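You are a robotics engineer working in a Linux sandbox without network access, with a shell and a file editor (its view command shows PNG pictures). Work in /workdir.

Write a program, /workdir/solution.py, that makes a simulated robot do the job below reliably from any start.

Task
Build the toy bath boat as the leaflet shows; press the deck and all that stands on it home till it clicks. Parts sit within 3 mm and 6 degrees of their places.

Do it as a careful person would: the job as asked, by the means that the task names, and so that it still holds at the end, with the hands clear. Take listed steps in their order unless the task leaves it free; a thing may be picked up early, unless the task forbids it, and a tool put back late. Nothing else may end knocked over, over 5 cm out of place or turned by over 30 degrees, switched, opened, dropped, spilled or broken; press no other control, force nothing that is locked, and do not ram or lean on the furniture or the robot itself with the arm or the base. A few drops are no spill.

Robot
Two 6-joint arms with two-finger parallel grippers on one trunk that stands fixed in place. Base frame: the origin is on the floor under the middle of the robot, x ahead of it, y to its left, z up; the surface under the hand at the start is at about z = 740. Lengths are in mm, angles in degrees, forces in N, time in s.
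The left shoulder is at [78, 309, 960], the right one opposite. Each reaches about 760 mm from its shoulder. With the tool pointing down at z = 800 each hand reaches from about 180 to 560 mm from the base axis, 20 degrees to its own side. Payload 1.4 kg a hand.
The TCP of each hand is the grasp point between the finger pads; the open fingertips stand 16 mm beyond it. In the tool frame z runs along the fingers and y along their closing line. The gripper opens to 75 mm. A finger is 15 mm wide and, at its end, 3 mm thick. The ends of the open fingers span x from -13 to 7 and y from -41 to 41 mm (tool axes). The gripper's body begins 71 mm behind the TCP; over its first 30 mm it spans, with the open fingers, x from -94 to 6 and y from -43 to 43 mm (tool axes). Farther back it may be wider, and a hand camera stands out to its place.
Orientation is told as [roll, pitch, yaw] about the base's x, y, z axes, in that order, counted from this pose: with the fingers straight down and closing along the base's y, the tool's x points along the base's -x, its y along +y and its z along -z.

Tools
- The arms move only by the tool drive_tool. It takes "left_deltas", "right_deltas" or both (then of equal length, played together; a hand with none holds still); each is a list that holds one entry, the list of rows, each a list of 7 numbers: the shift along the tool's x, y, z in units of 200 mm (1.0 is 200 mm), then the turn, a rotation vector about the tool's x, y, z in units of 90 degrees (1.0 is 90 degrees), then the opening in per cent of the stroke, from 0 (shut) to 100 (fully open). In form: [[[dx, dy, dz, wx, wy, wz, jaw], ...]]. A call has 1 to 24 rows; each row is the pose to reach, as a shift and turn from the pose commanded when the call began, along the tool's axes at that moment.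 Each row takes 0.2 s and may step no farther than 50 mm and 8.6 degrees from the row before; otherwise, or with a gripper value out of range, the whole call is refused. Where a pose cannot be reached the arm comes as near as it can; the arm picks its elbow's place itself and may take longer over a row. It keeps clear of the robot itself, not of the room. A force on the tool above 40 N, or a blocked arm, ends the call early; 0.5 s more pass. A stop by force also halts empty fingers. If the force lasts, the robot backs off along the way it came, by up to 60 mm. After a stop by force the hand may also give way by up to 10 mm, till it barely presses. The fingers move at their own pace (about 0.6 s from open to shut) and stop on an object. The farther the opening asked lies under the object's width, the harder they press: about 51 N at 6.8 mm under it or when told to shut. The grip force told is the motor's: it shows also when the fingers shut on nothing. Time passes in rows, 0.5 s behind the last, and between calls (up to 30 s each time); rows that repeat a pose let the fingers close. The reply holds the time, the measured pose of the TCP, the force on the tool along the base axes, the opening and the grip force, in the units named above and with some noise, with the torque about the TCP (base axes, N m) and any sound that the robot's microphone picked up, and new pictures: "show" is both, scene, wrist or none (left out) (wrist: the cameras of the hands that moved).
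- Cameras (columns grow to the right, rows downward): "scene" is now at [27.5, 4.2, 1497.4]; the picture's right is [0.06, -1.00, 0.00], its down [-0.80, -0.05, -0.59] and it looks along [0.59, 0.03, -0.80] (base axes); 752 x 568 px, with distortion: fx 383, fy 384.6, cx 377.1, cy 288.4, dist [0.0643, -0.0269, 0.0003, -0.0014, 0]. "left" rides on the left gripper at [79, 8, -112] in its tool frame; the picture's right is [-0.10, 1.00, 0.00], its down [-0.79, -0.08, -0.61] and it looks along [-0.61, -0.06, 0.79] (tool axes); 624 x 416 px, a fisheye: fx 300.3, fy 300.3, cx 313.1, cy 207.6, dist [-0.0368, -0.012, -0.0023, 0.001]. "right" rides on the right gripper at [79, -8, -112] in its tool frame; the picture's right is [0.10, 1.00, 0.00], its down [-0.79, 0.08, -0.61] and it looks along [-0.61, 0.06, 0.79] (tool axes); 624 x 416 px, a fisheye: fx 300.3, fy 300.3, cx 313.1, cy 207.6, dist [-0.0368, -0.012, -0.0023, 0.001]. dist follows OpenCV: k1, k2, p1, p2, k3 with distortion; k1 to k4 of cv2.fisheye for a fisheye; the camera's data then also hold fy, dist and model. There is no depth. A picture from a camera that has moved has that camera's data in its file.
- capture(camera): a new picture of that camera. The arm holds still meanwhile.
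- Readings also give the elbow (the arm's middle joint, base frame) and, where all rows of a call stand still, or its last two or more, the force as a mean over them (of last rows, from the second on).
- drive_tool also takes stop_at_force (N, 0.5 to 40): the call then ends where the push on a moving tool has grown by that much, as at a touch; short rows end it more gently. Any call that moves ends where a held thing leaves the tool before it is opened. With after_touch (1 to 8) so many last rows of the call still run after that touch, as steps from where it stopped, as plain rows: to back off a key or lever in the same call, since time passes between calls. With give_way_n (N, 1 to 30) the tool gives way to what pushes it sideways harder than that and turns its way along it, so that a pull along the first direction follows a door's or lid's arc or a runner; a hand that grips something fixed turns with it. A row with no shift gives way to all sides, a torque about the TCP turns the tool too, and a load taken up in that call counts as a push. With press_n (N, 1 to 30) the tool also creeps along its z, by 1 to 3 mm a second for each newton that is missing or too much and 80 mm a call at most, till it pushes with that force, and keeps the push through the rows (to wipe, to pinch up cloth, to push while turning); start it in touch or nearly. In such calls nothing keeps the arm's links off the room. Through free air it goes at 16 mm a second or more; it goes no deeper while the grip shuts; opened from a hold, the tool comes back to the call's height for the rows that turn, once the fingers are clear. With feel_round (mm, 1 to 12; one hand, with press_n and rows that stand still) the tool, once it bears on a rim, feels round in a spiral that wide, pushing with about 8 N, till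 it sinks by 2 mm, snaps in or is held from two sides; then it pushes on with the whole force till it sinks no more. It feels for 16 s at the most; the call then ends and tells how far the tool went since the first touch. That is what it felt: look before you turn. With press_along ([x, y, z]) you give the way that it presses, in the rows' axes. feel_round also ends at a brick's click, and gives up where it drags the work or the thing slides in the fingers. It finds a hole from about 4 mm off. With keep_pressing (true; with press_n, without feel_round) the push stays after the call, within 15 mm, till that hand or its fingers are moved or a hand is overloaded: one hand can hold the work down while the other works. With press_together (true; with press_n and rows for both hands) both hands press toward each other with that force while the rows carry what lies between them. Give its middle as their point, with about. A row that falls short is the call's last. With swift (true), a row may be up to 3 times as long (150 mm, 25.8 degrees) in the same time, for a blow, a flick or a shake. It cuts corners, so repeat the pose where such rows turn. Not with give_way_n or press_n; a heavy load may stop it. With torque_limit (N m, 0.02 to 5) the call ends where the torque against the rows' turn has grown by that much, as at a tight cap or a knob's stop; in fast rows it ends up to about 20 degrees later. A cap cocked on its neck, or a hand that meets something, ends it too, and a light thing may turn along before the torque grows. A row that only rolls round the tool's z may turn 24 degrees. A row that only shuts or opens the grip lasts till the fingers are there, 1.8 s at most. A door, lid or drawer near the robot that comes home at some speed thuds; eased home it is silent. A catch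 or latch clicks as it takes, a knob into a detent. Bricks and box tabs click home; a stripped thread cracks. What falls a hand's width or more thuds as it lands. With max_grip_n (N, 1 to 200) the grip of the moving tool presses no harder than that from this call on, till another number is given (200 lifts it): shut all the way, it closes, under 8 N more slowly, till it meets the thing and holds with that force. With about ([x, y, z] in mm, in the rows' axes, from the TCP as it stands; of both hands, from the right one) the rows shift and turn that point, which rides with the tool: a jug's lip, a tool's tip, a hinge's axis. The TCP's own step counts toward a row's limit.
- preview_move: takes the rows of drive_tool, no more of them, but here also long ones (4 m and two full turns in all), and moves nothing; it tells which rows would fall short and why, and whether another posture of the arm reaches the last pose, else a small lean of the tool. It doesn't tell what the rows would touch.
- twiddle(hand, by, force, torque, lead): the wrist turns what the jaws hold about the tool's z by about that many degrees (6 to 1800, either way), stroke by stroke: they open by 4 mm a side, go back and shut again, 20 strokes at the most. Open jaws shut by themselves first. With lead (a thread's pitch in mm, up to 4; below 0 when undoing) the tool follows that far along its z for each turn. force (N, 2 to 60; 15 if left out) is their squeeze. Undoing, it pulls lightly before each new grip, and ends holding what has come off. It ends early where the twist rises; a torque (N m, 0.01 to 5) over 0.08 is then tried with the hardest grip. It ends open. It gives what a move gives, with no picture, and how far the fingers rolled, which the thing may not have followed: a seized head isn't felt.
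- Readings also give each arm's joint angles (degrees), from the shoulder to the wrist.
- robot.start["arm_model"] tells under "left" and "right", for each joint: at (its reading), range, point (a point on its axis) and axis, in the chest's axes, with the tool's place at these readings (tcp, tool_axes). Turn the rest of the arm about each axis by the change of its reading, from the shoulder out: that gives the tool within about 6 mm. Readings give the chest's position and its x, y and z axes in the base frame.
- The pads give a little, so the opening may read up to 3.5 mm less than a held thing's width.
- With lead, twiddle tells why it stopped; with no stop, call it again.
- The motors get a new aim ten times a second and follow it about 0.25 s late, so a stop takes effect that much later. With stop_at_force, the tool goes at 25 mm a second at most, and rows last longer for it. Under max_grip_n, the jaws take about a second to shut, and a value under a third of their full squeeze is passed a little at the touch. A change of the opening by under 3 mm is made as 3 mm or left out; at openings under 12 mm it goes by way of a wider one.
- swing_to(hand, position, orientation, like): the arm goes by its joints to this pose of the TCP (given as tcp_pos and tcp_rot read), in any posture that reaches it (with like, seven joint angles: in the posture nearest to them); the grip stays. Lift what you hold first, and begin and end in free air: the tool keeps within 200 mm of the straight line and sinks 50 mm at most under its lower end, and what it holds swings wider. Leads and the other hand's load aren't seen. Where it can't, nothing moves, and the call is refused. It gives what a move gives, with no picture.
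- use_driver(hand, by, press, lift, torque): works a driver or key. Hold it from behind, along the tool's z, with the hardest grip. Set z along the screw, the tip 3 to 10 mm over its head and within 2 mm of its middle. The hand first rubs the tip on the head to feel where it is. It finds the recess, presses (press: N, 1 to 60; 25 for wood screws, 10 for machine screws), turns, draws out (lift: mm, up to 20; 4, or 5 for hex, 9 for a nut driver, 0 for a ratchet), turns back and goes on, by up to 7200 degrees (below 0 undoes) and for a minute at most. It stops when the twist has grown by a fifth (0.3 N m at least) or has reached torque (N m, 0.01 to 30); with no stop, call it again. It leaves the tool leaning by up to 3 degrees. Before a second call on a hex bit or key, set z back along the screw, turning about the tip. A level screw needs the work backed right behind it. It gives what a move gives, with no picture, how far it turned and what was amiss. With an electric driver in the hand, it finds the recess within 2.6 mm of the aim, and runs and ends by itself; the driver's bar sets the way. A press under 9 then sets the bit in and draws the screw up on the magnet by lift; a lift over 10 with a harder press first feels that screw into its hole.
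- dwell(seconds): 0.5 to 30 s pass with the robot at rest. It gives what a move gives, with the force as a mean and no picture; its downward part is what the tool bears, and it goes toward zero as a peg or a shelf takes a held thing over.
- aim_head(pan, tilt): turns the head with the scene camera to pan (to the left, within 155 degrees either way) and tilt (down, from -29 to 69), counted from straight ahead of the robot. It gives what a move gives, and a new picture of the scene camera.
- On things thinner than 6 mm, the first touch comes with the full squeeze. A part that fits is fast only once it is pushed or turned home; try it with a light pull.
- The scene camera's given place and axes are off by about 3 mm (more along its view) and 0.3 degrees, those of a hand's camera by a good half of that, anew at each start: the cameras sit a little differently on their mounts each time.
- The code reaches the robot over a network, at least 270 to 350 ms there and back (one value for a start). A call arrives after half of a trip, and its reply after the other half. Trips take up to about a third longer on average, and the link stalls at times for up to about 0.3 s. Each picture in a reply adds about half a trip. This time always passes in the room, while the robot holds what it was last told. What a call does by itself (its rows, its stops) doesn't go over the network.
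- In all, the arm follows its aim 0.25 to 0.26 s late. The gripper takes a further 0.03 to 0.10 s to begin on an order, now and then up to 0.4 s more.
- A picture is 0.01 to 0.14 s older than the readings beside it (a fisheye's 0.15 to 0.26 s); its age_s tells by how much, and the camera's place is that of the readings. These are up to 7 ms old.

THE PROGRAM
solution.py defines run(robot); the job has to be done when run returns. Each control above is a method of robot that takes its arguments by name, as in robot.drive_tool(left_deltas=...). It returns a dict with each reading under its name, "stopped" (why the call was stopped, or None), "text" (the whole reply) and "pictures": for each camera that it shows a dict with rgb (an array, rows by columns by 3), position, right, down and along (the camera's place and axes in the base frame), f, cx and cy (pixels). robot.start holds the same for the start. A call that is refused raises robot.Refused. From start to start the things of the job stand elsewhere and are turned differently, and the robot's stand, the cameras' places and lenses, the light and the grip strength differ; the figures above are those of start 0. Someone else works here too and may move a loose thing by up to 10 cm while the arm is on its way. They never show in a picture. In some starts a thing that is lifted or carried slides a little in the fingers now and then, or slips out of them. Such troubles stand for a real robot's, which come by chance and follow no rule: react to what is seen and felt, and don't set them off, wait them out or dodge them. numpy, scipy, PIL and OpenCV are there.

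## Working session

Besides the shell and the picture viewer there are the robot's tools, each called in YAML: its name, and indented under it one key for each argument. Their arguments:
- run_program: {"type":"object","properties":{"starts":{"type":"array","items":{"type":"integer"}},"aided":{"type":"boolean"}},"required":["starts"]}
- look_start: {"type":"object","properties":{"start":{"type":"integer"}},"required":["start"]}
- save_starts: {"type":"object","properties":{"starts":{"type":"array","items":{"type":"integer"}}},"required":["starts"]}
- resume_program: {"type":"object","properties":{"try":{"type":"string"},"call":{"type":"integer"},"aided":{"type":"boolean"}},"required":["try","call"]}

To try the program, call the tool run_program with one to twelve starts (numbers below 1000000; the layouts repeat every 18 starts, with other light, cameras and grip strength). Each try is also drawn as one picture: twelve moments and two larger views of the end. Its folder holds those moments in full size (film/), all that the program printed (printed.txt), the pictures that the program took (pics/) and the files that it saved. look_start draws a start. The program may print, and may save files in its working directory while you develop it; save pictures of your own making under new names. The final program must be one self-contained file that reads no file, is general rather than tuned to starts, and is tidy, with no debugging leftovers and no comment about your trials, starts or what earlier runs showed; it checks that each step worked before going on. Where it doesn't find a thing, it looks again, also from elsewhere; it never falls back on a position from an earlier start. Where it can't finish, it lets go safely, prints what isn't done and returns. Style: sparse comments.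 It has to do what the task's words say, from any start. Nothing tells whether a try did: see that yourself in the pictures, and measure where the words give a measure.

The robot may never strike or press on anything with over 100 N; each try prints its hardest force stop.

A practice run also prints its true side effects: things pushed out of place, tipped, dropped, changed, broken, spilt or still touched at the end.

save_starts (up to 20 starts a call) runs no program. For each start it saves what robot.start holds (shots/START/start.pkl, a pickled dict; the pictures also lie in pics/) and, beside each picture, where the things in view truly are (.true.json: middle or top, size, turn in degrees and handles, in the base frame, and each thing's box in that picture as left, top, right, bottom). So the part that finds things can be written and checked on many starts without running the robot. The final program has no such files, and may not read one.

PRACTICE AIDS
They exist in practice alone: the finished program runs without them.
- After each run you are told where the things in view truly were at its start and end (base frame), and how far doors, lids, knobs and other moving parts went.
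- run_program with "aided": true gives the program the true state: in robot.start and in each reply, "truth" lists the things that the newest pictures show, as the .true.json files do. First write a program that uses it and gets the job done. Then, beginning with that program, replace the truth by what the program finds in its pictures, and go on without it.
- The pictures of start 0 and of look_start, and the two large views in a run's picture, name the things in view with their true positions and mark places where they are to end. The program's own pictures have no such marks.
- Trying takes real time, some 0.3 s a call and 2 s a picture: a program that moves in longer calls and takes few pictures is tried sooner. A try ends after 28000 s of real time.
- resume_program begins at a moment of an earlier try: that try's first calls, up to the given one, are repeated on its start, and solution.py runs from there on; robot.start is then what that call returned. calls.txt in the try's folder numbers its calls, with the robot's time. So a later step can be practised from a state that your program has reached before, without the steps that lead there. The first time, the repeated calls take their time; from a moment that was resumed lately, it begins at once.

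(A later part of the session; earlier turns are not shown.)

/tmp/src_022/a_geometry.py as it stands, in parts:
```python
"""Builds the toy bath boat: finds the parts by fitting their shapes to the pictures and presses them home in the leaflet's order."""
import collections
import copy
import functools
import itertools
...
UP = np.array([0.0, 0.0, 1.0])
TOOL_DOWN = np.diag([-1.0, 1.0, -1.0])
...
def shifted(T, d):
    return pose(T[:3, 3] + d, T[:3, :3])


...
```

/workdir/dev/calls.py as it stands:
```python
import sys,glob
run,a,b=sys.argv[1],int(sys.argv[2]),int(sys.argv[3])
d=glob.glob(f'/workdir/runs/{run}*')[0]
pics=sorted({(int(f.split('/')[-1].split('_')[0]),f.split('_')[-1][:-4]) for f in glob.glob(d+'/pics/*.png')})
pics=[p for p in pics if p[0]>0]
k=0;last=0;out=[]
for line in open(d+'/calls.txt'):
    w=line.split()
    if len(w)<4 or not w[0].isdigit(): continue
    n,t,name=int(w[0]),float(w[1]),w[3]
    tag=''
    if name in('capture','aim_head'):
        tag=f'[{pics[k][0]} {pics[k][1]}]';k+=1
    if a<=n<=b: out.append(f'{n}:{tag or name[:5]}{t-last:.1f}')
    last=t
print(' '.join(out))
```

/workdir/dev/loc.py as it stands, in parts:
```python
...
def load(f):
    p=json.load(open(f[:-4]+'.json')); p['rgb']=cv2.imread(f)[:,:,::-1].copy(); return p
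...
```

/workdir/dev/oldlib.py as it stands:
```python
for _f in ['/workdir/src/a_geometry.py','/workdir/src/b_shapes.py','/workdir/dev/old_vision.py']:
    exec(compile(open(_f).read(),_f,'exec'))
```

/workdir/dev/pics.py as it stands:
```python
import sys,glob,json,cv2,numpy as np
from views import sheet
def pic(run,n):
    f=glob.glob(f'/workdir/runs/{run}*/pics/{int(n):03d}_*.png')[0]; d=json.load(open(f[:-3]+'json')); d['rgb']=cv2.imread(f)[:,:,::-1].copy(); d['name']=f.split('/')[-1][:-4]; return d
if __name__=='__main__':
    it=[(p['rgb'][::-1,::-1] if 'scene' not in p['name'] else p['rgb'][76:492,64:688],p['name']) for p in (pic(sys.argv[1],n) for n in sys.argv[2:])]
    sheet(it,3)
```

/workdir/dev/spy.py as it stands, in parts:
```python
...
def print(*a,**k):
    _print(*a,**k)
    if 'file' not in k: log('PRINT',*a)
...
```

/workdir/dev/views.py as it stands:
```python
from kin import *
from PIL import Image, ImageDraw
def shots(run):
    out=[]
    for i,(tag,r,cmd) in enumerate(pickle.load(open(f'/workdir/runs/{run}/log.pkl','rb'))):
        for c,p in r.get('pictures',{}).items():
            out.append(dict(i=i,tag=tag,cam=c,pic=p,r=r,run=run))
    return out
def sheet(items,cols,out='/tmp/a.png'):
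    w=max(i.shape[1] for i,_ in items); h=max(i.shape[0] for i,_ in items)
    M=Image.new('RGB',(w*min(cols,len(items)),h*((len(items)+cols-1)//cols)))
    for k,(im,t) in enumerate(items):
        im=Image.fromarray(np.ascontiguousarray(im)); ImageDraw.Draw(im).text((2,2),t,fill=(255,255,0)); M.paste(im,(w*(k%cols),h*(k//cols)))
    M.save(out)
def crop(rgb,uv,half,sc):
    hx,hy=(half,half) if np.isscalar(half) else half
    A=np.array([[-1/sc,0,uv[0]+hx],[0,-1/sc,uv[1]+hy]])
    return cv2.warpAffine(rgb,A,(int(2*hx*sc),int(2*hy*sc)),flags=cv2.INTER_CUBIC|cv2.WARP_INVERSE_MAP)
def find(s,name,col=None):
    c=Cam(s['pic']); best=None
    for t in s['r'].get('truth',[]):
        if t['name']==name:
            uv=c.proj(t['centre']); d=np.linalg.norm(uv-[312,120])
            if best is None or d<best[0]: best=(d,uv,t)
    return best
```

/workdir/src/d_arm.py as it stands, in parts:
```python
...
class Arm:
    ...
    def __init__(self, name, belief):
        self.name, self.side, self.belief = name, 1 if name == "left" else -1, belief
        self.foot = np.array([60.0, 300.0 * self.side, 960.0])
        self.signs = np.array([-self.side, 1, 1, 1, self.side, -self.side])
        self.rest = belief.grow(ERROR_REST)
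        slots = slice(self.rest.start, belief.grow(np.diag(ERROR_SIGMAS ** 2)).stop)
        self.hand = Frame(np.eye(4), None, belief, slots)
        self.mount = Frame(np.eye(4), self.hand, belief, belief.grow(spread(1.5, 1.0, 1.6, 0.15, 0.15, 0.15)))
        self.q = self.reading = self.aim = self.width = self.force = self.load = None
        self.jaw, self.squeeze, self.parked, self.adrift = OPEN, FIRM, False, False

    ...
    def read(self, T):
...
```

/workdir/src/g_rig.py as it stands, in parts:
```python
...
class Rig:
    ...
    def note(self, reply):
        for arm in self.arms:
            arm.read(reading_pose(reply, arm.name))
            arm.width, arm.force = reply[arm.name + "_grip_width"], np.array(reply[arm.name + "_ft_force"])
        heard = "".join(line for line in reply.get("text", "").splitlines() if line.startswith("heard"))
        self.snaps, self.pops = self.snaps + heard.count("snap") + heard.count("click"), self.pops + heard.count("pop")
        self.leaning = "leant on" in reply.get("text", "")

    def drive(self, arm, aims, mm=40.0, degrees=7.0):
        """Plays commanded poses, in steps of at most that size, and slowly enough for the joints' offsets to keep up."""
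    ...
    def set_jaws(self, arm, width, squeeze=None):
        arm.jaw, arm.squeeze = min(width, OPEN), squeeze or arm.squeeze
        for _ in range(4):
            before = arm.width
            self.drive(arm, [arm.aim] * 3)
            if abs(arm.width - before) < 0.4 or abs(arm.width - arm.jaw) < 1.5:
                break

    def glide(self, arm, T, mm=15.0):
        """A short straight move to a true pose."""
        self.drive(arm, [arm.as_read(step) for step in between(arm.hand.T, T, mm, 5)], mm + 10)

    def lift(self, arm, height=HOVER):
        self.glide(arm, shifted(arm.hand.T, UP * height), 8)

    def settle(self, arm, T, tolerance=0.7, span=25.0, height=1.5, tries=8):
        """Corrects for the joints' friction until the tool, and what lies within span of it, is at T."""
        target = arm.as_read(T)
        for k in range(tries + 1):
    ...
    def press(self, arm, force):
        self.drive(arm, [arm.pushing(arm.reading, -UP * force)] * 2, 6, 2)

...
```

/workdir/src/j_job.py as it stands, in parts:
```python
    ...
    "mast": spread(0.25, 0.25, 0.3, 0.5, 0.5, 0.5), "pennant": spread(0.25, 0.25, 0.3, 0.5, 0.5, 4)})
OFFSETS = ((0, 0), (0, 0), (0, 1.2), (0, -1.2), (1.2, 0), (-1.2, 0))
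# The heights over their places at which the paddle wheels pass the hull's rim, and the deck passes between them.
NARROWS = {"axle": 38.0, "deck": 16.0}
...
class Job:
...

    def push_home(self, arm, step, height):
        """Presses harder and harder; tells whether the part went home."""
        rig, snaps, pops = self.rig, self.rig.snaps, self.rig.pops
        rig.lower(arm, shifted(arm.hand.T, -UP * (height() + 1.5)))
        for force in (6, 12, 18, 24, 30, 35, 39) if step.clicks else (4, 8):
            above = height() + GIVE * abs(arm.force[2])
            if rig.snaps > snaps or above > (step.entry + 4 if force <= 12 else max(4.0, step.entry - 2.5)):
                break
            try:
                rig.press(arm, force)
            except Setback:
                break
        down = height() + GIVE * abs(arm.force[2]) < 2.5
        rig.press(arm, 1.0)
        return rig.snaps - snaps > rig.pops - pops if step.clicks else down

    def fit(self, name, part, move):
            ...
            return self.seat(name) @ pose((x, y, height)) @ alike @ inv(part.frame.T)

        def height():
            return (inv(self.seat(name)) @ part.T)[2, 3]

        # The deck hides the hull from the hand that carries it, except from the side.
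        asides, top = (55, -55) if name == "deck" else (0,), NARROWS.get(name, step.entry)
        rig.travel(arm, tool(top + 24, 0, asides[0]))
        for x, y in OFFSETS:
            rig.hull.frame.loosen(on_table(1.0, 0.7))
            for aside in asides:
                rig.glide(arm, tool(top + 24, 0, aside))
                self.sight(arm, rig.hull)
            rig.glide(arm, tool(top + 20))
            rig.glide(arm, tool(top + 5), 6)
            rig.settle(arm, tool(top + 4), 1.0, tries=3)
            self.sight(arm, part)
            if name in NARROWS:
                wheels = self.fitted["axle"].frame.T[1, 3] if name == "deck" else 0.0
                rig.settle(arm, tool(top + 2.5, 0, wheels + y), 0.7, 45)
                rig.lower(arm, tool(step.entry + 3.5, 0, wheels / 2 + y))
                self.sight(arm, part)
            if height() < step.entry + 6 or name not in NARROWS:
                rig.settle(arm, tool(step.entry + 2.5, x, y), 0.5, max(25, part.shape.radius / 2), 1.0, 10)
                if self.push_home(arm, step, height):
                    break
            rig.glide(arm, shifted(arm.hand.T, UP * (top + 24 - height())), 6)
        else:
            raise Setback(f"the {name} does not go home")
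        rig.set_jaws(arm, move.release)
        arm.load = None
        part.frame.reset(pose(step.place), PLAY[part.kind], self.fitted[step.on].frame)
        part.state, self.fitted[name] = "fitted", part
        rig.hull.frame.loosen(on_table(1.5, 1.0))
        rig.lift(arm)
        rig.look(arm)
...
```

```bash
cd /workdir; cp dev/sol_027.py solution.py; python - <<'E'
import glob,re,collections
S=collections.defaultdict(collections.Counter); J=collections.Counter(); fails=[]
for f in sorted(glob.glob('runs/0[12][0-9]_*/log.txt')):
    if int(f.split('/')[1][:3])<18: continue
    name=None; snap=False; last=None; seq=[]
    for l in open(f):
        if l.startswith('FIT'): name=l[4:].strip(); snap=False; last=None; seq=[]
        elif name and 'snap' in l and '!!' in l: snap=True
        elif name and l.startswith('  press'):
            w=l.split(); F=float(w[2])
            if F==1.0:
                if snap: S[name][last]+=1
                elif name not in('ballast','axle','lower ring','upper ring'): J[name,last]+=1; fails.append((f.split('/')[1],name,last,seq[-1:] ))
                last=None; snap=False; seq=[]
            else: last=F; seq.append(l.strip())
        elif l.startswith(('DONE','PICK')): name=None
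for k,v in S.items(): print(k,sorted(v.items(),key=lambda a:a[0] or 0))
print(J)
for x in fails: print(x)
E
```

```text
deck [(12.0, 2), (18.0, 8), (24.0, 19), (30.0, 6)]
port bollard [(None, 1), (6.0, 5), (12.0, 20), (18.0, 9)]
starboard bollard [(None, 4), (6.0, 2), (12.0, 20), (18.0, 8), (24.0, 1)]
cabin [(18.0, 13), (24.0, 16), (30.0, 6)]
aft stack [(6.0, 1), (12.0, 2), (18.0, 20), (24.0, 8), (30.0, 4)]
fore stack [(6.0, 2), (12.0, 3), (18.0, 12), (24.0, 13), (30.0, 5)]
wheelhouse [(6.0, 2), (12.0, 3), (18.0, 9), (24.0, 18), (30.0, 3)]
roof [(12.0, 3), (18.0, 15), (24.0, 13), (30.0, 3), (35.0, 1)]
beacon [(None, 2), (6.0, 4), (12.0, 18), (18.0, 11)]
mast [(12.0, 1), (18.0, 9), (24.0, 20), (30.0, 5)]
pennant [(None, 8), (12.0, 22), (18.0, 5)]
Counter({('cabin', 12.0): 2, ('deck', 12.0): 1, ('roof', 35.0): 1, ('starboard bollard', 12.0): 1, ('fore stack', 12.0): 1, ('wheelhouse', 12.0): 1})
('018_start12', 'deck', 12.0, ['press 327 12 F[ 2.5 -2.7 12.1] lead[ -8.3  15.1 -29.8] at[-0.1  0.7  6.1  0.9 -0.  -0. ]'])
('018_start5', 'cabin', 12.0, ['press 577 12 F[ 0.7  1.2 11.8] lead[ -2.8 -11.6 -29.7] at[-1.8  0.2  7.9 -0.   0.5 -0.2]'])
('018_start6', 'roof', 35.0, ['press 999 35 F[ 0.4  0.1 33.4] lead[-18.7  50.3 -81.4] at[ 4.4 -2.  -7.5 -0.7 -0.9 -0.2]'])
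('020_start44', 'starboard bollard', 12.0, ['press 412 12 F[ 0.2  0.3 12.1] lead[  1.    7.8 -24.4] at[-2.3 -0.1  7.3  0.   0.3  0.1]'])
('022_start55', 'fore stack', 12.0, ['press 856 12 F[ 2.3  2.8 13. ] lead[  1.8  -5.4 -32.1] at[-2.6 -1.1  4.9 -0.3  0.9  0. ]'])
('022_start63', 'wheelhouse', 12.0, ['press 921 12 F[ 0.6 -1.  13. ] lead[ -0.3   7.2 -29.1] at[-0.8 -0.3  6.1 -0.5 -0.  -0. ]'])
('022_start69', 'cabin', 12.0, ['press 670 12 F[-1.8 -0.4 11.6] lead[ -1.4  -8.3 -29.7] at[-0.1  1.6  5.9  0.7  0.6  0.1]'])
```

```bash
cd /workdir; cat src/i_scout.py; grep -n "adrift" src/*.py; sed -n 70,155p src/e_parts.py
```

```text
# ---------------------------------------------------------------- keeping track of the parts

SEARCH_ORDER = ("hull", "deck", "board", "mast", "cabin", "axle", "wheelhouse", "roof", "stack", "ring", "pennant", "beacon", "bollard", "ballast")
SWEEP = [(x, y, TABLE) for x, ys in ((620, (420, 140, -140, -420)), (370, (-520, -260, 0, 260, 520))) for y in ys]


class Scout:
    def __init__(self, rig, planner):
        self.rig, self.planner, self.mirages = rig, planner, []

    def finder(self, view, part):
        solids = [(apply(inv(part.T) @ other.T, points), paint) for other in self.rig.carried(part) for points, paint in other.shape.solids]
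        return Finder(view, self.rig.known, part.kind, Shape(solids) if len(solids) > len(part.shape.solids) else part.shape)

    def sightings(self, finder, part, pixel):
        """The poses that a part may have near a pixel; the mast stands on its board until it is first taken."""
        board, pegged = self.rig.board, part.kind == "mast" and part.origin is None
        found = finder.identify(pixel, part.ways) if pixel is not None and (part.fallen or not pegged) else []
        if part.kind == "mast" and (part.fallen or pegged) and board.state != "lost":
            found += [finder.on_peg(board.T @ pose(peg)) for peg in MAST_PEGS]
        return found

    def gather(self, view):
        """Looks in a picture for the parts that are lost."""
        rig = self.rig
        for part in sorted((part for part in rig.parts if part.state == "lost"), key=lambda part: SEARCH_ORDER.index(part.kind)):
            finder = self.finder(view, part)
            sightings = [finder.decide(self.sightings(finder, part, seed)) for seed in finder.seeds() or [None]]

            def merit(sighting):
                return sighting.score / 2 ** sum(kind == part.kind and np.linalg.norm(sighting.T[:3, 3] - p) < 30 for kind, p in self.mirages)

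            best = max((sighting for sighting in sightings if sighting.score and merit(sighting) > FOUND), key=merit, default=None)
            if best:
                part.lay(best.T, 8, 6)
                rig.match(view, [part])

    def overview(self):
        """With the arms aside, checks from above that the parts are where they are thought to be, and looks for those that aren't."""
        rig = self.rig
        for arm in rig.arms:
            rig.park(arm)
        view, loose = rig.view(), [part for part in rig.known if part.state == "loose"]
        x, P = rig.belief.x.copy(), rig.belief.P.copy()
        for part in loose:
            part.frame.loosen(on_table(1.5, 2))
        rig.match(view)
        rig.belief.x, rig.belief.P = x, P
        for part in loose:
            if rig.belied(part, 0.2 if part.kind in ("ballast", "mast") else 0.4):
                part.state = "lost"
        for part in loose:
            if part.kind == "mast" and rig.board.state == "lost" and part.T[2, 3] > TABLE + 5:
                part.state = "lost"
        self.gather(view)

    def find(self, kind):
        """The loose parts of a kind; where the head sees none, the hands' cameras search the table."""
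        rig = self.rig
        self.overview()
        for spot in SWEEP * 2 + [None]:
            parts = [part for part in rig.known if part.kind == kind and part.state == "loose"]
            if parts:
                return parts
            for arm, T in itertools.islice(self.planner.lookouts(np.array(spot), 110), 1) if spot else ():
                arm.jaw = OPEN
                rig.travel(arm, T)
                self.gather(rig.look(arm))
            if spot == SWEEP[-1]:
                self.mirages.clear()
                for part in rig.parts:
                    part.fallen |= part.state == "lost"
        raise Setback(f"no {kind} is in sight")

    def review(self, view, part):
        """Finds a part afresh in a close picture, near where it is thought to be."""
        before, middle = part.T, part.middle
        part.state = "lost"
        finder = self.finder(view, part)
        part.state = "loose"
        guesses = [before, pose(middle, rot("z", 180)) @ pose(-middle) @ before]
        return finder.decide([finder.refine(guess, 10) for guess in guesses] + self.sightings(finder, part, view.project(middle)), before)

    def inspect(self, part):
        """Makes sure from close by where a part is and which way round."""
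        rig = self.rig
        for arm, T in itertools.islice(self.planner.lookouts(part.middle, part.shape.radius, rig.carried(part) + [rig.board]), 2):
            arm.jaw = OPEN
            rig.travel(arm, T)
            part.state = "lost"
            view = rig.look(arm)
            score, seen = self.review(view, part)
            if score > FOUND:
                if apart(part.kind, seen, part.T) < 4 and np.linalg.norm(apply(seen, part.shape.middle) - part.middle) < 6:
                    part.frame.loosen(on_table(1.5, 2))
                else:
                    part.lay(seen, 8, 6)
                return rig.match(view, [part])
        self.mirages.append((part.kind, part.T[:3, 3]))
        part.state = "lost"
        raise Setback(f"the {part.kind} is not where it seemed")

    def misses(self, part):
        """Whether the boat is seen without a part that was fitted on it, in the last picture and from two other sides."""
        rig = self.rig
        lookouts = itertools.islice(self.planner.lookouts(part.middle, part.shape.radius, rig.carried(rig.hull)), 2)
        while rig.belied(part) and not rig.belied(rig.hull):
            arm, T = next(lookouts, (None, None))
            if not arm:
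                return True
            rig.travel(arm, T)
            rig.look(arm)
        return False

    def check_window(self, view, part):
        """A standing wheelhouse shows which way it faces only to a hand that is about to take it by its sides."""
        score, seen = self.review(view, part)
        if score > FOUND and apart(part.kind, seen, part.T) > 90:
            part.lay(seen, 3, 3)
            raise Setback(f"the {part.kind} faces the other way")
src/d_arm.py:39:        self.jaw, self.squeeze, self.parked, self.adrift = OPEN, FIRM, False, False
src/g_rig.py:58:                arm.aim, arm.adrift = arm.reading, True
src/g_rig.py:144:            if arm.adrift:
src/g_rig.py:148:            arm.parked, arm.adrift = True, False

def apart(kind, A, B):
    """By how many degrees two poses of a part differ in looks."""
    R = A[:3, :3].T @ B[:3, :3]
    if not KINDS[kind].symmetry:
        return angle(R[2], UP)
    return min(np.degrees(np.linalg.norm(rotvec(R @ alike[:3, :3]))) for alike in likenesses(kind))


@functools.lru_cache(maxsize=None)
def fitting_grasps(kind):
    """Grasps from straight above with the jaws across the boat (along it for the axle), in the axes of the part's place."""
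    _, pad, holds = KINDS[kind]
    if kind == "axle":
        return [grasp(hold, s * X_AXIS, -UP, pad) for hold, s in zip(holds, (1, -1))]
    turns = (0, 180, 45, -45) if kind in ("ring", "stack") else (0, 180)
    return [grasp(holds[0], rot("z", a) @ -Y_AXIS, -UP, pad, abs(a) % 180 / 150) for a in turns]


@functools.lru_cache(maxsize=None)
def all_grasps(kind):
    grasps = []
    for hold in KINDS[kind].holds:
        lines = [rot("z", a) @ X_AXIS for a in np.arange(0, 360, 7.5)] if hold.axis is None else [hold.axis, -hold.axis]
        for closing in lines:
            for a in np.radians(np.arange(0, 360, 5)):
                approach = turn(closing * a) @ (X_AXIS if closing[2] else -UP)
                grasps += [grasp(hold, closing, approach, pad, cost) for pad, cost in PAD_POINTS.items()]
    return grasps, np.array([g.T for g in grasps]), np.array([g.cost for g in grasps])


@functools.lru_cache(maxsize=None)
def rests(kind):
    """The ways in which a part can lie on the table, upright first."""
    found = []
    for down in [-UP] + [s * axis for axis in (X_AXIS, Y_AXIS) for s in (-1, 1)] + [UP]:
        R = SHAPES[kind].toppled(aligning(down, -UP))
        alike = [T[:3, :3] @ R[2] * s for T in likenesses(kind) for s in ((1, -1) if kind in REVERSIBLE else (1,))]
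        if all(angle(up, other[2]) > 25 for up in alike for other in found):
            found.append(R)
    return found


def resting(shape, R, xy):
    """The pose in which a shape so turned lies on the table with its middle over xy."""
    return pose(np.r_[xy[:2] - (R @ shape.middle)[:2], TABLE - (shape.extremes @ R[2]).min()], R)


def on_table(mm, degrees):
    return spread(mm, mm, 0.1, 0.1, 0.1, degrees)


class Part(Body):
    """A thing of the job; its state is lost, loose, held or fitted."""

    def __init__(self, kind, belief):
        super().__init__(SHAPES[kind], Frame(np.eye(4), None, belief, belief.grow(on_table(1, 1))))
        self.kind, self.state, self.fallen, self.edges, self.alarms = kind, "lost", False, 0.0, 0
        self.tried, self.fumbled = [], []
        self.support = self.grasp = self.origin = None

    @property
    def T(self):
        return self.frame.world()

    @property
    def middle(self):
        return apply(self.T, self.shape.middle)

    @property
    def upright(self):
        return self.T[2, 2] > 0.95 or self.kind == "axle" and abs(self.T[2, 1]) < 0.2

    @property
    def ways(self):
        return rests(self.kind)[:None if self.fallen or self.kind in APT_TO_LIE else 1]

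    def lay(self, T, mm, degrees):
        A = lever(-T[:3, :3] @ self.shape.middle)
        self.frame.reset(T, A @ on_table(mm, degrees) @ A.T)
        self.state = "loose"

    def lose(self):
        """The part has fallen, and may lie anywhere and on any side."""
        self.lay(self.T, 10, 10)
        self.state, self.fallen = "lost", True
```

```bash
cd /workdir; cat > solution.py <<'E'
import numpy as np
np.set_printoptions(precision=1,suppress=True,linewidth=200)
def show(tag,r):
    print(tag,np.array(r['right_tcp_pos']),np.array(r['right_tcp_rot']),'F',np.array(r['right_ft_force']),'M',r['right_moment'],'w',r['right_grip_width'],r['right_grip_force'],'q',np.array(r['right_joint angles']),r.get('stopped'),[l for l in r.get('text','').splitlines() if not l.startswith(('time_s','left','right','chest','head'))])
def truth(robot):
    r=robot.capture(camera='scene')
    for t in r['truth']:
        if any(k in t['name'] for k in('hull','deck','cabin','ballast')): print('   ',t['name'],np.array(t['centre']),'yaw',t['yaw'],'tilt',t['tilt'])
def run(robot):
    r=robot.start; show('start',r); truth(robot); robot.capture(camera='right')
    for k in range(3):
        r=robot.drive_tool(right_deltas=[[[0,0,0,0,0,0,39]]*3],max_grip_n=200,show='none'); show('open',r)
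    truth(robot); robot.capture(camera='right')
E
```

```text
(no output)
```

resume_program:
  try: "027_start221"
  call: 145
  aided: true

```text
start 221: the program ran to its end; ended at 275 s after 7 calls; force stops 1, the hardest at 40 N; side effects: none; picture: runs/029_start221/film.png
truly, at the start (base frame, mm): red boat hull middle [675.0, -60.0, 760.0], turned -48.0 degrees; steel ballast block middle [509.0, -48.0, 749.0], turned -10.0 degrees; green paddle axle middle [378.0, 288.0, 765.0], turned 15.0 degrees; orange life ring middle [525.0, 152.0, 744.0], turned -10.0 degrees; orange life ring middle [554.0, 225.0, 744.0], turned 102.0 degrees; beige boat deck middle [412.0, -9.0, 757.0], turned -93.0 degrees; black bollard middle [468.0, 159.0, 748.0], turned -146.0 degrees; black bollard middle [563.0, 67.0, 748.0], turned 133.0 degrees; white cabin middle [426.0, -235.0, 758.0], turned -151.0 degrees; blue wheelhouse middle [445.0, -397.0, 753.0], turned -69.0 degrees; red roof middle [496.0, -110.0, 749.0], turned -68.0 degrees; green beacon middle [534.0, -253.0, 749.0], turned 53.0 degrees; white mast middle [688.0, -269.0, 795.0], turned -101.0 degrees; blue pennant middle [528.0, -434.0, 744.0], turned -10.0 degrees; yellow smokestack middle [613.0, -195.0, 749.0], turned -40.0 degrees; yellow smokestack middle [523.0, -338.0, 749.0], turned 86.0 degrees
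truly, at the end (base frame, mm): red boat hull middle [323.0, 3.0, 760.0], turned 180.0 degrees; steel ballast block middle [306.0, -158.0, 749.0], turned 105.0 degrees; green paddle axle middle [378.0, 288.0, 765.0], turned 15.0 degrees; orange life ring middle [525.0, 152.0, 744.0], turned -10.0 degrees; orange life ring middle [554.0, 225.0, 744.0], turned 102.0 degrees; beige boat deck middle [268.0, -395.0, 757.0], turned 135.0 degrees; black bollard middle [468.0, 159.0, 748.0], turned -146.0 degrees; black bollard middle [563.0, 67.0, 748.0], turned 133.0 degrees; white cabin middle [426.0, -235.0, 758.0], turned -151.0 degrees; blue wheelhouse middle [445.0, -397.0, 753.0], turned -69.0 degrees; red roof middle [496.0, -110.0, 749.0], turned -68.0 degrees; green beacon middle [534.0, -253.0, 749.0], turned 53.0 degrees; white mast middle [688.0, -269.0, 795.0], turned -101.0 degrees; blue pennant middle [528.0, -434.0, 744.0], turned -10.0 degrees; yellow smokestack middle [613.0, -195.0, 749.0], turned -40.0 degrees; yellow smokestack middle [523.0, -338.0, 749.0], turned 86.0 degrees
start [ 305.  -160.   756.5] [  2.6 -27.3 101.6] F [-2.9 -1.8  9.8] M [-0.3, -0.31, -0.05] w 21.4 59.2 q [ 22.   24.    0.  133.3  20.2  62.6 -79.6] None []
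    red boat hull [323.   3. 760.] yaw 180.0 tilt 0
    steel ballast block [ 306. -157.  749.] yaw 105.0 tilt 1
    beige boat deck [ 268. -395.  757.] yaw 135.0 tilt 0
    white cabin [ 426. -235.  758.] yaw -151.0 tilt 0
open [ 303.6 -161.1  756.8] [  3.3 -27.4 101.1] F [-0.6 -0.1  0.4] M [-0.05, 0.01, 0.01] w 29.3 0.0 q [ 21.8  24.1   0.  133.1  21.   62.5 -79.6] stopped in row 1 (right hand): the force on the tool passed its limit at 40 N (the readings are from after the stop); the commanded pose is now the measured one ['stops so far: 1, the hardest at 40 N', 'stopped in row 1 (right hand): the force on the tool passed its limit at 40 N (the readings are from after the stop); the commanded pose is now the measured one']
open [ 303.5 -160.9  756.8] [  3.3 -27.4 101.1] F [-0.6  0.5  1.1] M [-0.03, 0.02, -0.01] w 29.3 0.1 q [ 21.9  24.1   0.  133.1  20.9  62.5 -79.6] None ['stops so far: 1, the hardest at 40 N']
open [ 303.5 -160.9  756.8] [  3.3 -27.4 101.1] F [0.1 0.5 0.8] M [-0.05, -0.01, -0.02] w 29.3 0.0 q [ 21.9  24.1   0.  133.1  20.9  62.5 -79.6] None ['stops so far: 1, the hardest at 40 N']
    red boat hull [323.   3. 760.] yaw 180.0 tilt 0
    steel ballast block [ 306. -158.  749.] yaw 105.0 tilt 0
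    beige boat deck [ 268. -395.  757.] yaw 135.0 tilt 0
    white cabin [ 426. -235.  758.] yaw -151.0 tilt 0
```

```bash
cd /workdir; cp dev/sol_027.py solution.py; python dev/calls.py 027_start216 560 900 | sed 's/ [0-9]*:drive[0-9.]*/ ./g'
```

```text
560:drive1.1 . . . . . . . . . . . . 573:[622 left]0.4 . . 576:[625 scene]0.4 . 578:[627 right]0.3 . 580:[629 right]0.4 . . 583:[632 right]0.3 . . . . . . 590:[639 right]0.4 . . . 594:[643 right]0.4 . . . . . . . . . . 605:[654 right]0.4 . 607:[657 right]0.4 . 609:[659 right]0.3 . . 612:[662 right]0.3 . . . . . . 619:[669 right]0.3 . . . 623:[673 right]0.4 . . . . 628:[678 right]0.4 . . . . . . . . . . . . . . . . . 646:[697 right]0.3 . . 649:[700 scene]0.4 . 651:[702 right]0.4 . 653:[704 right]0.4 . . 656:[707 right]0.3 . . . . . . . . . . . 668:[719 right]0.4 . . 671:[722 right]0.3 . . . . . . . . . . 682:[733 right]0.4 . 684:[735 right]0.4 . 686:[738 right]0.3 . . 689:[741 right]0.4 . . . . . . . . . . . 701:[753 right]0.3 . . 704:[756 right]0.4 . . . . . . . 712:[764 right]0.5 . . . . . . . 720:[772 right]0.4 721:[773 right]0.6 . 723:[775 scene]0.4 . 725:[777 right]0.4 . 727:[779 right]0.4 . . 730:[782 right]0.3 . . . . . . 737:[789 right]0.4 . . . 741:[793 right]0.4 . . . . . . . . . . . . 754:[806 right]0.4 . 756:[808 right]0.4 . 758:[811 right]0.4 . . 761:[814 right]0.4 . . . . . . . . . . . 773:[826 right]0.3 . . . 777:[830 right]0.4 . . . . . . . . . . 788:[841 right]0.3 . 790:[843 right]0.4 . 792:[845 right]0.3 . . 795:[848 right]0.4 . . . . . 801:[854 right]0.4 . . . . 806:[860 right]0.4 . . . . 811:[865 right]0.4 . . . . . . . . . . . . . . . . . . . . . . . . 836:[890 right]0.3 . . 839:[893 scene]0.3 . . 842:[896 right]0.3 . 844:[898 right]0.3 . . 847:[901 right]0.4 . . . . . . 854:[908 right]0.4 . . 857:[911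 right]0.3 . . . . . . . . . . 868:[922 right]0.3 . 870:[924 right]0.4 . 872:[926 right]0.3 . . 875:[929 right]0.4 . . . . . 881:[936 right]0.3 . . 884:[939 right]0.4 . . . . . . . . . . 895:[950 right]0.3 . 897:[952 right]0.4 . 899:[954 right]0.3 .
```

```bash
cd /workdir/dev; python pics.py 027_start216 741 753 756 764 772 773 775 777 782
```

```text
(no output)
```

View /tmp/a.png

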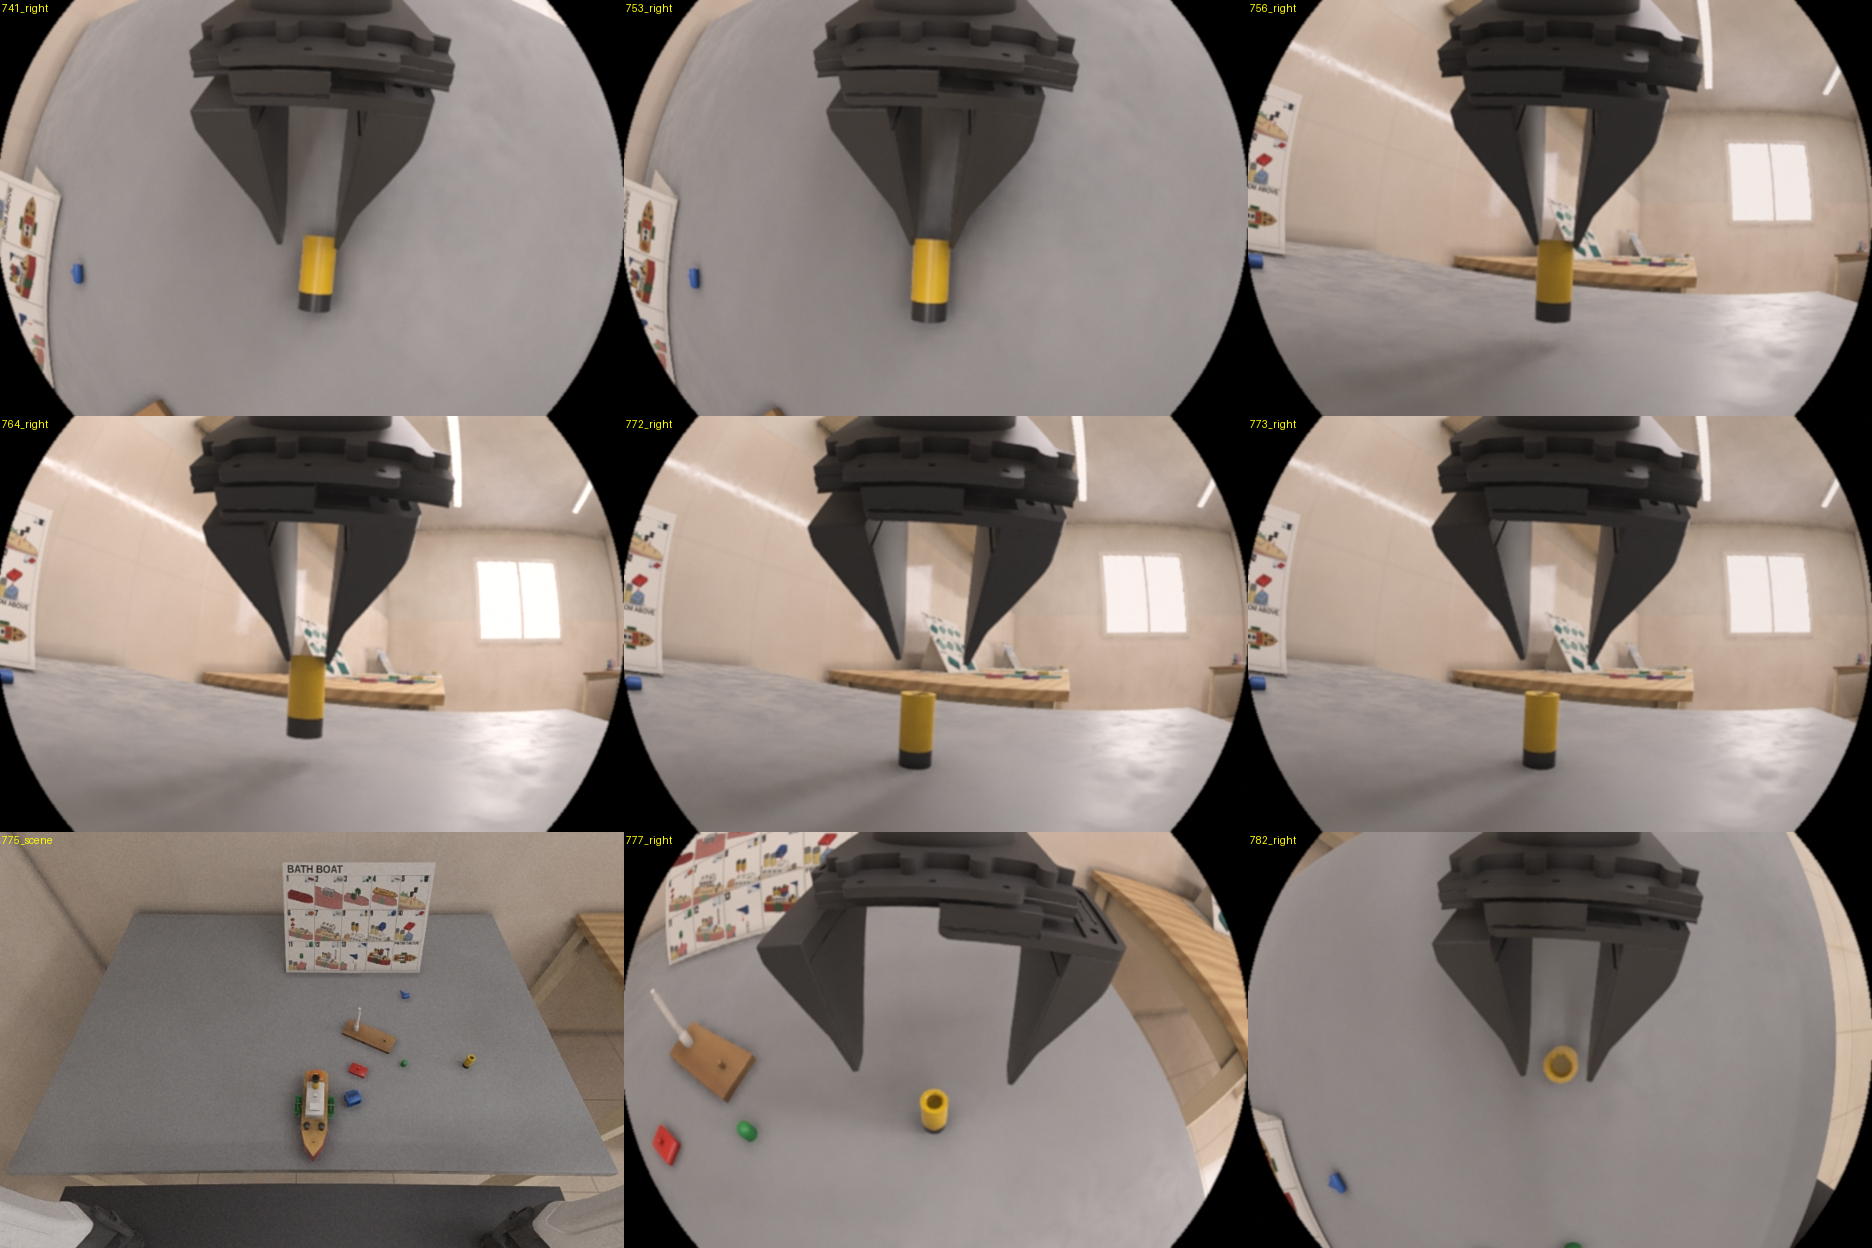

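```bash
cd /workdir; python dev/calls.py 027_start216 700 722; python - <<'E'
import json,glob
for s,ns in ((216,(753,756,764,772)),):
    for n in ns:
        f=glob.glob(f'runs/027_start{s}/pics/{n:03d}_*.json')[0]; d=json.load(open(f)); print(s,n,d['position'],d['along'])
E
cat > solution.py <<'E'
import numpy as np
np.set_printoptions(precision=1,suppress=True,linewidth=200)
def show(tag,r):
    print(tag,np.array(r['right_tcp_pos']),np.array(r['right_tcp_rot']),'F',np.array(r['right_ft_force']),'M',r['right_moment'],'w',r['right_grip_width'],r['right_grip_force'],'q',np.array(r['right_joint angles']),r.get('stopped'),[l for l in r.get('text','').splitlines() if not l.startswith(('time_s','left','right','chest','head'))])
def truth(robot):
    r=robot.capture(camera='right')
    for t in r['truth']:
        if any(k in t['name'] for k in('stack',)): print('   ',t['name'],np.array(t['centre']),'yaw',t['yaw'],'tilt',t['tilt'])
    print(r['pictures']['right']['position'])
def run(robot):
    r=robot.start; show('start',r); truth(robot); robot.capture(camera='scene'); robot.capture(camera='left')
E
grep -n "def put_down" -A32 src/h_plan.py; grep -n "def clear\|def ground\|def floor\|TABLE" src/h_plan.py
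```

```text
700:drive1.5 701:[753 right]0.3 702:drive2.4 703:drive4.3 704:[756 right]0.4 705:drive2.0 706:drive1.0 707:drive1.1 708:drive1.0 709:drive1.1 710:drive1.8 711:drive1.5 712:[764 right]0.5 713:drive2.0 714:drive1.1 715:drive1.0 716:drive1.1 717:drive1.0 718:drive1.7 719:drive2.0 720:[772 right]0.4 721:[773 right]0.6 722:drive5.2
216 753 [429.8, -429.5, 892.8] [0.3587, -0.0376, -0.9327]
216 756 [410.5, -262.1, 795.6] [0.4292, -0.8948, 0.1232]
216 764 [410.3, -261.0, 795.6] [0.4141, -0.9014, 0.1267]
216 772 [404.9, -259.0, 802.6] [0.4225, -0.8997, 0.1095]
125:    def put_down(self, arm, part, g, places, costs):
126-        """The cheapest of these resting poses for a part in a grasp: its cost, the jaws' opening there and the pose."""
127-        costs = costs + arm.strain(places @ g.T)
128-        for k in np.argsort(costs)[:6]:
129-            if np.isfinite(costs[k]) and all(clearance(part.shape, places[k], other.shape, other.T, 12) >= 12 for other in self.others(part)):
130-                release = self.opening(arm, part, places[k], g)
131-                if release:
132-                    return costs[k], release, places[k]
133-        return np.inf, None, None
134-
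135-    def transfer(self, part, places, costs):
136-        """The cheapest move that takes a part to one of these resting poses, or None."""
137-        places, costs = places[np.isfinite(costs)], costs[np.isfinite(costs)]
138-        if not len(places):
139-            return None
140-        grasps, Ts, _ = all_grasps(part.kind)
141-        options = []
142-        for arm in self.rig.arms:
143-            cost = self.shared_grasps(arm, part, part.T, places[0]) + arm.strain(part.T @ Ts) + shunned(part, part.T @ Ts)
144-            options += [(cost[k], arm, grasps[k]) for k in np.flatnonzero(np.isfinite(cost))]
145-        least, best, tested = np.inf, None, 0
146-        for cost, arm, g in sorted(options, key=lambda option: option[0]):
147-            if cost + costs.min() >= least or tested > (40 if best else 400):
148-                break
149-            if cost + (costs + arm.strain(places @ g.T)).min() < least:
150-                opening, tested = self.opening(arm, part, part.T, g), tested + 1
151-                total, release, goal = self.put_down(arm, part, g, places, cost + costs) if opening else (np.inf, None, None)
152-                if total < least:
153-                    least, best = total, Move(arm, g, opening, release, goal, total)
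154-        return best
155-
156-    def standing(self, part, seat, keep_off):
157-        """The cheapest move that stands a part up within easy reach, or None."""
21:    return (T[..., 2, :3] @ points.T + T[..., 2, 3:] - np.where(points[:, 2] < -20, 5.0, 0.0)).min(-1) - TABLE
205:            tipping = probes[probes @ out < (probes @ out).min() + 0.45 * (probes[:, 2] - TABLE)]
```

resume_program:
  try: "027_start216"
  call: 708
  aided: true

```text
start 216: the program ran to its end; ended at 1134 s after 3 calls; force stops 0; side effects: boat funnel1 is still touched; picture: runs/030_start216/film.png
truly, at the start (base frame, mm): red boat hull middle [695.0, -118.0, 760.0], turned -90.0 degrees; steel ballast block middle [665.0, 218.0, 749.0], turned 8.0 degrees; green paddle axle middle [433.0, 284.0, 765.0], turned -171.0 degrees; orange life ring middle [523.0, 191.0, 744.0], turned 127.0 degrees; orange life ring middle [510.0, 319.0, 744.0], turned 38.0 degrees; beige boat deck middle [407.0, 94.0, 757.0], turned -5.0 degrees; black bollard middle [393.0, 183.0, 748.0], turned 130.0 degrees; black bollard middle [462.0, 194.0, 748.0], turned 57.0 degrees; white cabin middle [578.0, -5.0, 758.0], turned -112.0 degrees; blue wheelhouse middle [379.0, -94.0, 753.0], turned 20.0 degrees; red roof middle [459.0, -115.0, 749.0], turned -25.0 degrees; green beacon middle [479.0, -236.0, 749.0], turned -42.0 degrees; white mast middle [587.0, -119.0, 795.0], turned -118.0 degrees; blue pennant middle [725.0, -271.0, 744.0], turned -158.0 degrees; yellow smokestack middle [369.0, -301.0, 749.0], turned 113.0 degrees; yellow smokestack middle [569.0, -411.0, 749.0], turned 60.0 degrees
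truly, at the end (base frame, mm): red boat hull middle [333.0, -3.0, 760.0], turned 178.0 degrees; green paddle axle middle [348.0, -3.0, 769.0], turned 178.0 degrees; orange life ring middle [412.0, -7.0, 800.0], turned 169.0 degrees; beige boat deck middle [333.0, -3.0, 790.0], turned 178.0 degrees; black bollard middle [291.0, -18.0, 794.0], turned -117.0 degrees; black bollard middle [292.0, 14.0, 794.0], turned 167.0 degrees; white cabin middle [350.0, -4.0, 804.0], turned 178.0 degrees; blue wheelhouse middle [379.0, -94.0, 753.0], turned 20.0 degrees; red roof middle [459.0, -115.0, 749.0], turned -25.0 degrees; green beacon middle [479.0, -236.0, 749.0], turned -42.0 degrees; white mast middle [587.0, -119.0, 795.0], turned -118.0 degrees; blue pennant middle [725.0, -271.0, 744.0], turned -158.0 degrees; yellow smokestack middle [378.0, -5.0, 834.0], turned 123.0 degrees; yellow smokestack middle [477.0, -397.0, 760.0], turned 106.0 degrees; peg board middle [568.0, -154.0, 750.0], turned -118.0 degrees
start [ 471.6 -386.6  788.8] [ 11.2 -60.4 -77.9] F [0.2 0.1 6.5] M [-0.03, 0.18, 0.02] w 16.0 51.1 q [  3.9  34.9   0.  124.  -11.9 144.7  57.8] None []
    yellow smokestack [378.  -5. 834.] yaw 123.0 tilt 0
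    yellow smokestack [ 477. -397.  760.] yaw 106.0 tilt 180
[ 414.7 -263.   774.2]
```

```bash
cd /workdir; cp dev/sol_027.py solution.py; head -30 src/a_geometry.py; python - <<'E'
import re
p='src/g_rig.py'; s=open(p).read()
s=s.replace('''            arm.width, arm.force = reply[arm.name + "_grip_width"], np.array(reply[arm.name + "_ft_force"])
''','''            arm.width, arm.force = reply[arm.name + "_grip_width"], np.array(reply[arm.name + "_ft_force"])
            arm.angles = list(reply[arm.name + "_joint angles"])
''')
s=s.replace('''            before = arm.width
            self.drive(arm, [arm.aim] * 3)
            if abs(arm.width - before) < 0.4 or abs(arm.width - arm.jaw) < 1.5:
                break
''','''            before = arm.width
            with contextlib.suppress(Setback):
                self.drive(arm, [arm.aim] * 3)
                if abs(arm.width - before) < 0.4 or abs(arm.width - arm.jaw) < 1.5:
                    break

    def regain(self, arm):
        """After a stop only an absolute move tells again which pose is commanded."""
        if arm.adrift:
            turned = Rotation.from_matrix(arm.aim[:3, :3] @ TOOL_DOWN).as_euler("xyz", degrees=True)
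            with contextlib.suppress(self.robot.Refused):
                reply = self.robot.swing_to(hand=arm.name, position=arm.aim[:3, 3].tolist(), orientation=turned.tolist(), like=arm.angles)
                self.note(reply)
                arm.adrift = bool(reply["stopped"])
''')
s=s.replace('''        self.glide(arm, shifted(arm.hand.T, UP * height), 8)
''','''        self.glide(arm, shifted(arm.hand.T, UP * height), 8)
        self.regain(arm)
''')
s=s.replace('''            if arm.adrift:
                # After a stop only an absolute move tells again which pose is commanded.
                turned = Rotation.from_matrix(arm.aim[:3, :3] @ TOOL_DOWN).as_euler("xyz", degrees=True)
                self.note(self.robot.swing_to(hand=arm.name, position=arm.aim[:3, 3].tolist(), orientation=turned.tolist()))
            arm.parked, arm.adrift = True, False
''','''            self.regain(arm)
            arm.parked = True
''')
open(p,'w').write(s)
p='src/d_arm.py'; s=open(p).read()
s=s.replace("self.q = self.reading = self.aim","self.q = self.angles = self.reading = self.aim"); open(p,'w').write(s)
p='src/a_geometry.py'; s=open(p).read()
s=s.replace("import collections\n","import collections\nimport contextlib\n"); open(p,'w').write(s)
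p='src/j_job.py'; s=open(p).read()
s=s.replace('''    def push_home(self, arm, step, height):
        """Presses harder and harder; tells whether the part went home."""''','''    def push_home(self, arm, step, height, hardest):
        """Presses harder and harder; tells whether the part went home."""''')
s=s.replace("for force in (6, 12, 18, 24, 30, 35, 39) if","for force in (6, 12, 18, 24, 30, hardest) if")
s=s.replace("        for x, y in OFFSETS:\n","        for x, y, hardest in TRIES:\n")
s=s.replace("self.push_home(arm, step, height):","self.push_home(arm, step, height, hardest):")
s=s.replace("            rig.glide(arm, shifted(arm.hand.T, UP * (top + 24 - height())), 6)\n","            rig.lift(arm, top + 24 - height())\n")
s=s.replace("OFFSETS = ((0, 0), (0, 0), (0, 1.2), (0, -1.2), (1.2, 0), (-1.2, 0))\n","# Tries at fitting a part: how far off its place it is set, and the hardest press.\nTRIES = ((0, 0, 35), (0, 0, 35), (0, 1.2, 39), (0, -1.2, 39), (1.2, 0, 39), (-1.2, 0, 39))\n")
open(p,'w').write(s)
E
python build.py; diff dev/sol_027.py solution.py; grep -l "left the\|slipped\|leaves" runs/0[12]*/log.txt runs/02*/printed.txt | head -30; grep -h "Setback.*stopped" runs/0[12]*/printed.txt | cut -c1-170 | sort | uniq -c
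```

```text
"""Builds the toy bath boat: finds the parts by fitting their shapes to the pictures and presses them home in the leaflet's order."""
import collections
import copy
import functools
import itertools

import cv2
import numpy as np
from scipy.spatial import ConvexHull
from scipy.spatial.transform import Rotation

TABLE = 740.0
HANDS = ("left", "right")
UP = np.array([0.0, 0.0, 1.0])
TOOL_DOWN = np.diag([-1.0, 1.0, -1.0])


# ---------------------------------------------------------------- geometry

def rot(axis, degrees):
    c, s = np.cos(np.radians(degrees)), np.sin(np.radians(degrees))
    i, j = {"x": (1, 2), "y": (2, 0), "z": (0, 1)}[axis]
    R = np.eye(3)
    R[i, i], R[i, j], R[j, i], R[j, j] = c, -s, s, c
    return R


def pose(p=(0, 0, 0), R=None):
    T = np.eye(4)
    T[:3, 3] = p
2104 lines
2a3
> import contextlib
721c722
<         self.q = self.reading = self.aim = self.width = self.force = self.load = None
---
>         self.q = self.angles = self.reading = self.aim = self.width = self.force = self.load = None
1236a1238
>             arm.angles = list(reply[arm.name + "_joint angles"])
1260,1262c1262,1274
<             self.drive(arm, [arm.aim] * 3)
<             if abs(arm.width - before) < 0.4 or abs(arm.width - arm.jaw) < 1.5:
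<                 break
---
>             with contextlib.suppress(Setback):
>                 self.drive(arm, [arm.aim] * 3)
>                 if abs(arm.width - before) < 0.4 or abs(arm.width - arm.jaw) < 1.5:
>                     break
> 
>     def regain(self, arm):
>         """After a stop only an absolute move tells again which pose is commanded."""
>         if arm.adrift:
>             turned = Rotation.from_matrix(arm.aim[:3, :3] @ TOOL_DOWN).as_euler("xyz", degrees=True)
>             with contextlib.suppress(self.robot.Refused):
>                 reply = self.robot.swing_to(hand=arm.name, position=arm.aim[:3, 3].tolist(), orientation=turned.tolist(), like=arm.angles)
>                 self.note(reply)
>                 arm.adrift = bool(reply["stopped"])
1269a1282
>         self.regain(arm)
1339,1343c1352,1353
<             if arm.adrift:
<                 # After a stop only an absolute move tells again which pose is commanded.
<                 turned = Rotation.from_matrix(arm.aim[:3, :3] @ TOOL_DOWN).as_euler("xyz", degrees=True)
<                 self.note(self.robot.swing_to(hand=arm.name, position=arm.aim[:3, 3].tolist(), orientation=turned.tolist()))
<             arm.parked, arm.adrift = True, False
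---
>             self.regain(arm)
>             arm.parked = True
1804c1814,1815
< OFFSETS = ((0, 0), (0, 0), (0, 1.2), (0, -1.2), (1.2, 0), (-1.2, 0))
---
> # Tries at fitting a part: how far off its place it is set, and the hardest press.
> TRIES = ((0, 0, 35), (0, 0, 35), (0, 1.2, 39), (0, -1.2, 39), (1.2, 0, 39), (-1.2, 0, 39))
1975c1986
<     def push_home(self, arm, step, height):
---
>     def push_home(self, arm, step, height, hardest):
1979c1990
<         for force in (6, 12, 18, 24, 30, 35, 39) if step.clicks else (4, 8):
---
>         for force in (6, 12, 18, 24, 30, hardest) if step.clicks else (4, 8):
2004c2015
<         for x, y in OFFSETS:
---
>         for x, y, hardest in TRIES:
2020c2031
<                 if self.push_home(arm, step, height):
---
>                 if self.push_home(arm, step, height, hardest):
2022c2033
<             rig.glide(arm, shifted(arm.hand.T, UP * (top + 24 - height())), 6)
---
>             rig.lift(arm, top + 24 - height())
runs/012_start11/log.txt
runs/018_start1/log.txt
runs/020_start40/log.txt
runs/022_start54/log.txt
runs/022_start58/log.txt
runs/020_start40/printed.txt
runs/022_start54/printed.txt
runs/022_start58/printed.txt
runs/024_start200/printed.txt
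runs/027_start219/printed.txt
runs/027_start220/printed.txt
      1     raise Setback(f"the {arm.name} arm stopped: {reply['stopped'] or 'out of reach'}")
      1 <run_path>.Setback: the right arm stopped: out of reach
      1 Setback: the left arm stopped: out of reach
      2 Setback: the left arm stopped: stopped in row 1 (left hand): the force on the tool passed its limit at 40 N (the readings are from after the stop); the commanded pose is 
      1 Setback: the left arm stopped: stopped in row 1 (left hand): the held thing left the tool; the commanded pose is now the measured one
      1 Setback: the left arm stopped: stopped in row 13 (left hand): the held thing left the tool; the commanded pose is now the measured one
      1 Setback: the left arm stopped: stopped in row 4 (left hand): the held thing left the tool; the commanded pose is now the measured one
      2 Setback: the left arm stopped: stopped in row 5 (left hand): the held thing left the tool; the commanded pose is now the measured one
      1 Setback: the right arm stopped: stopped in row 1 (right hand): the force on the tool passed its limit at 40 N (the readings are from after the stop); the commanded pose i
      1 Setback: the right arm stopped: stopped in row 10 (right hand): the held thing left the tool; the commanded pose is now the measured one
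      1 Setback: the right arm stopped: stopped in row 13 (right hand): the held thing left the tool; the commanded pose is now the measured one
      1 Setback: the right arm stopped: stopped in row 4 (right hand): the held thing left the tool; the commanded pose is now the measured one
      1 Setback: the right arm stopped: stopped in row 7 (right hand): the held thing left the tool; the commanded pose is now the measured one
```

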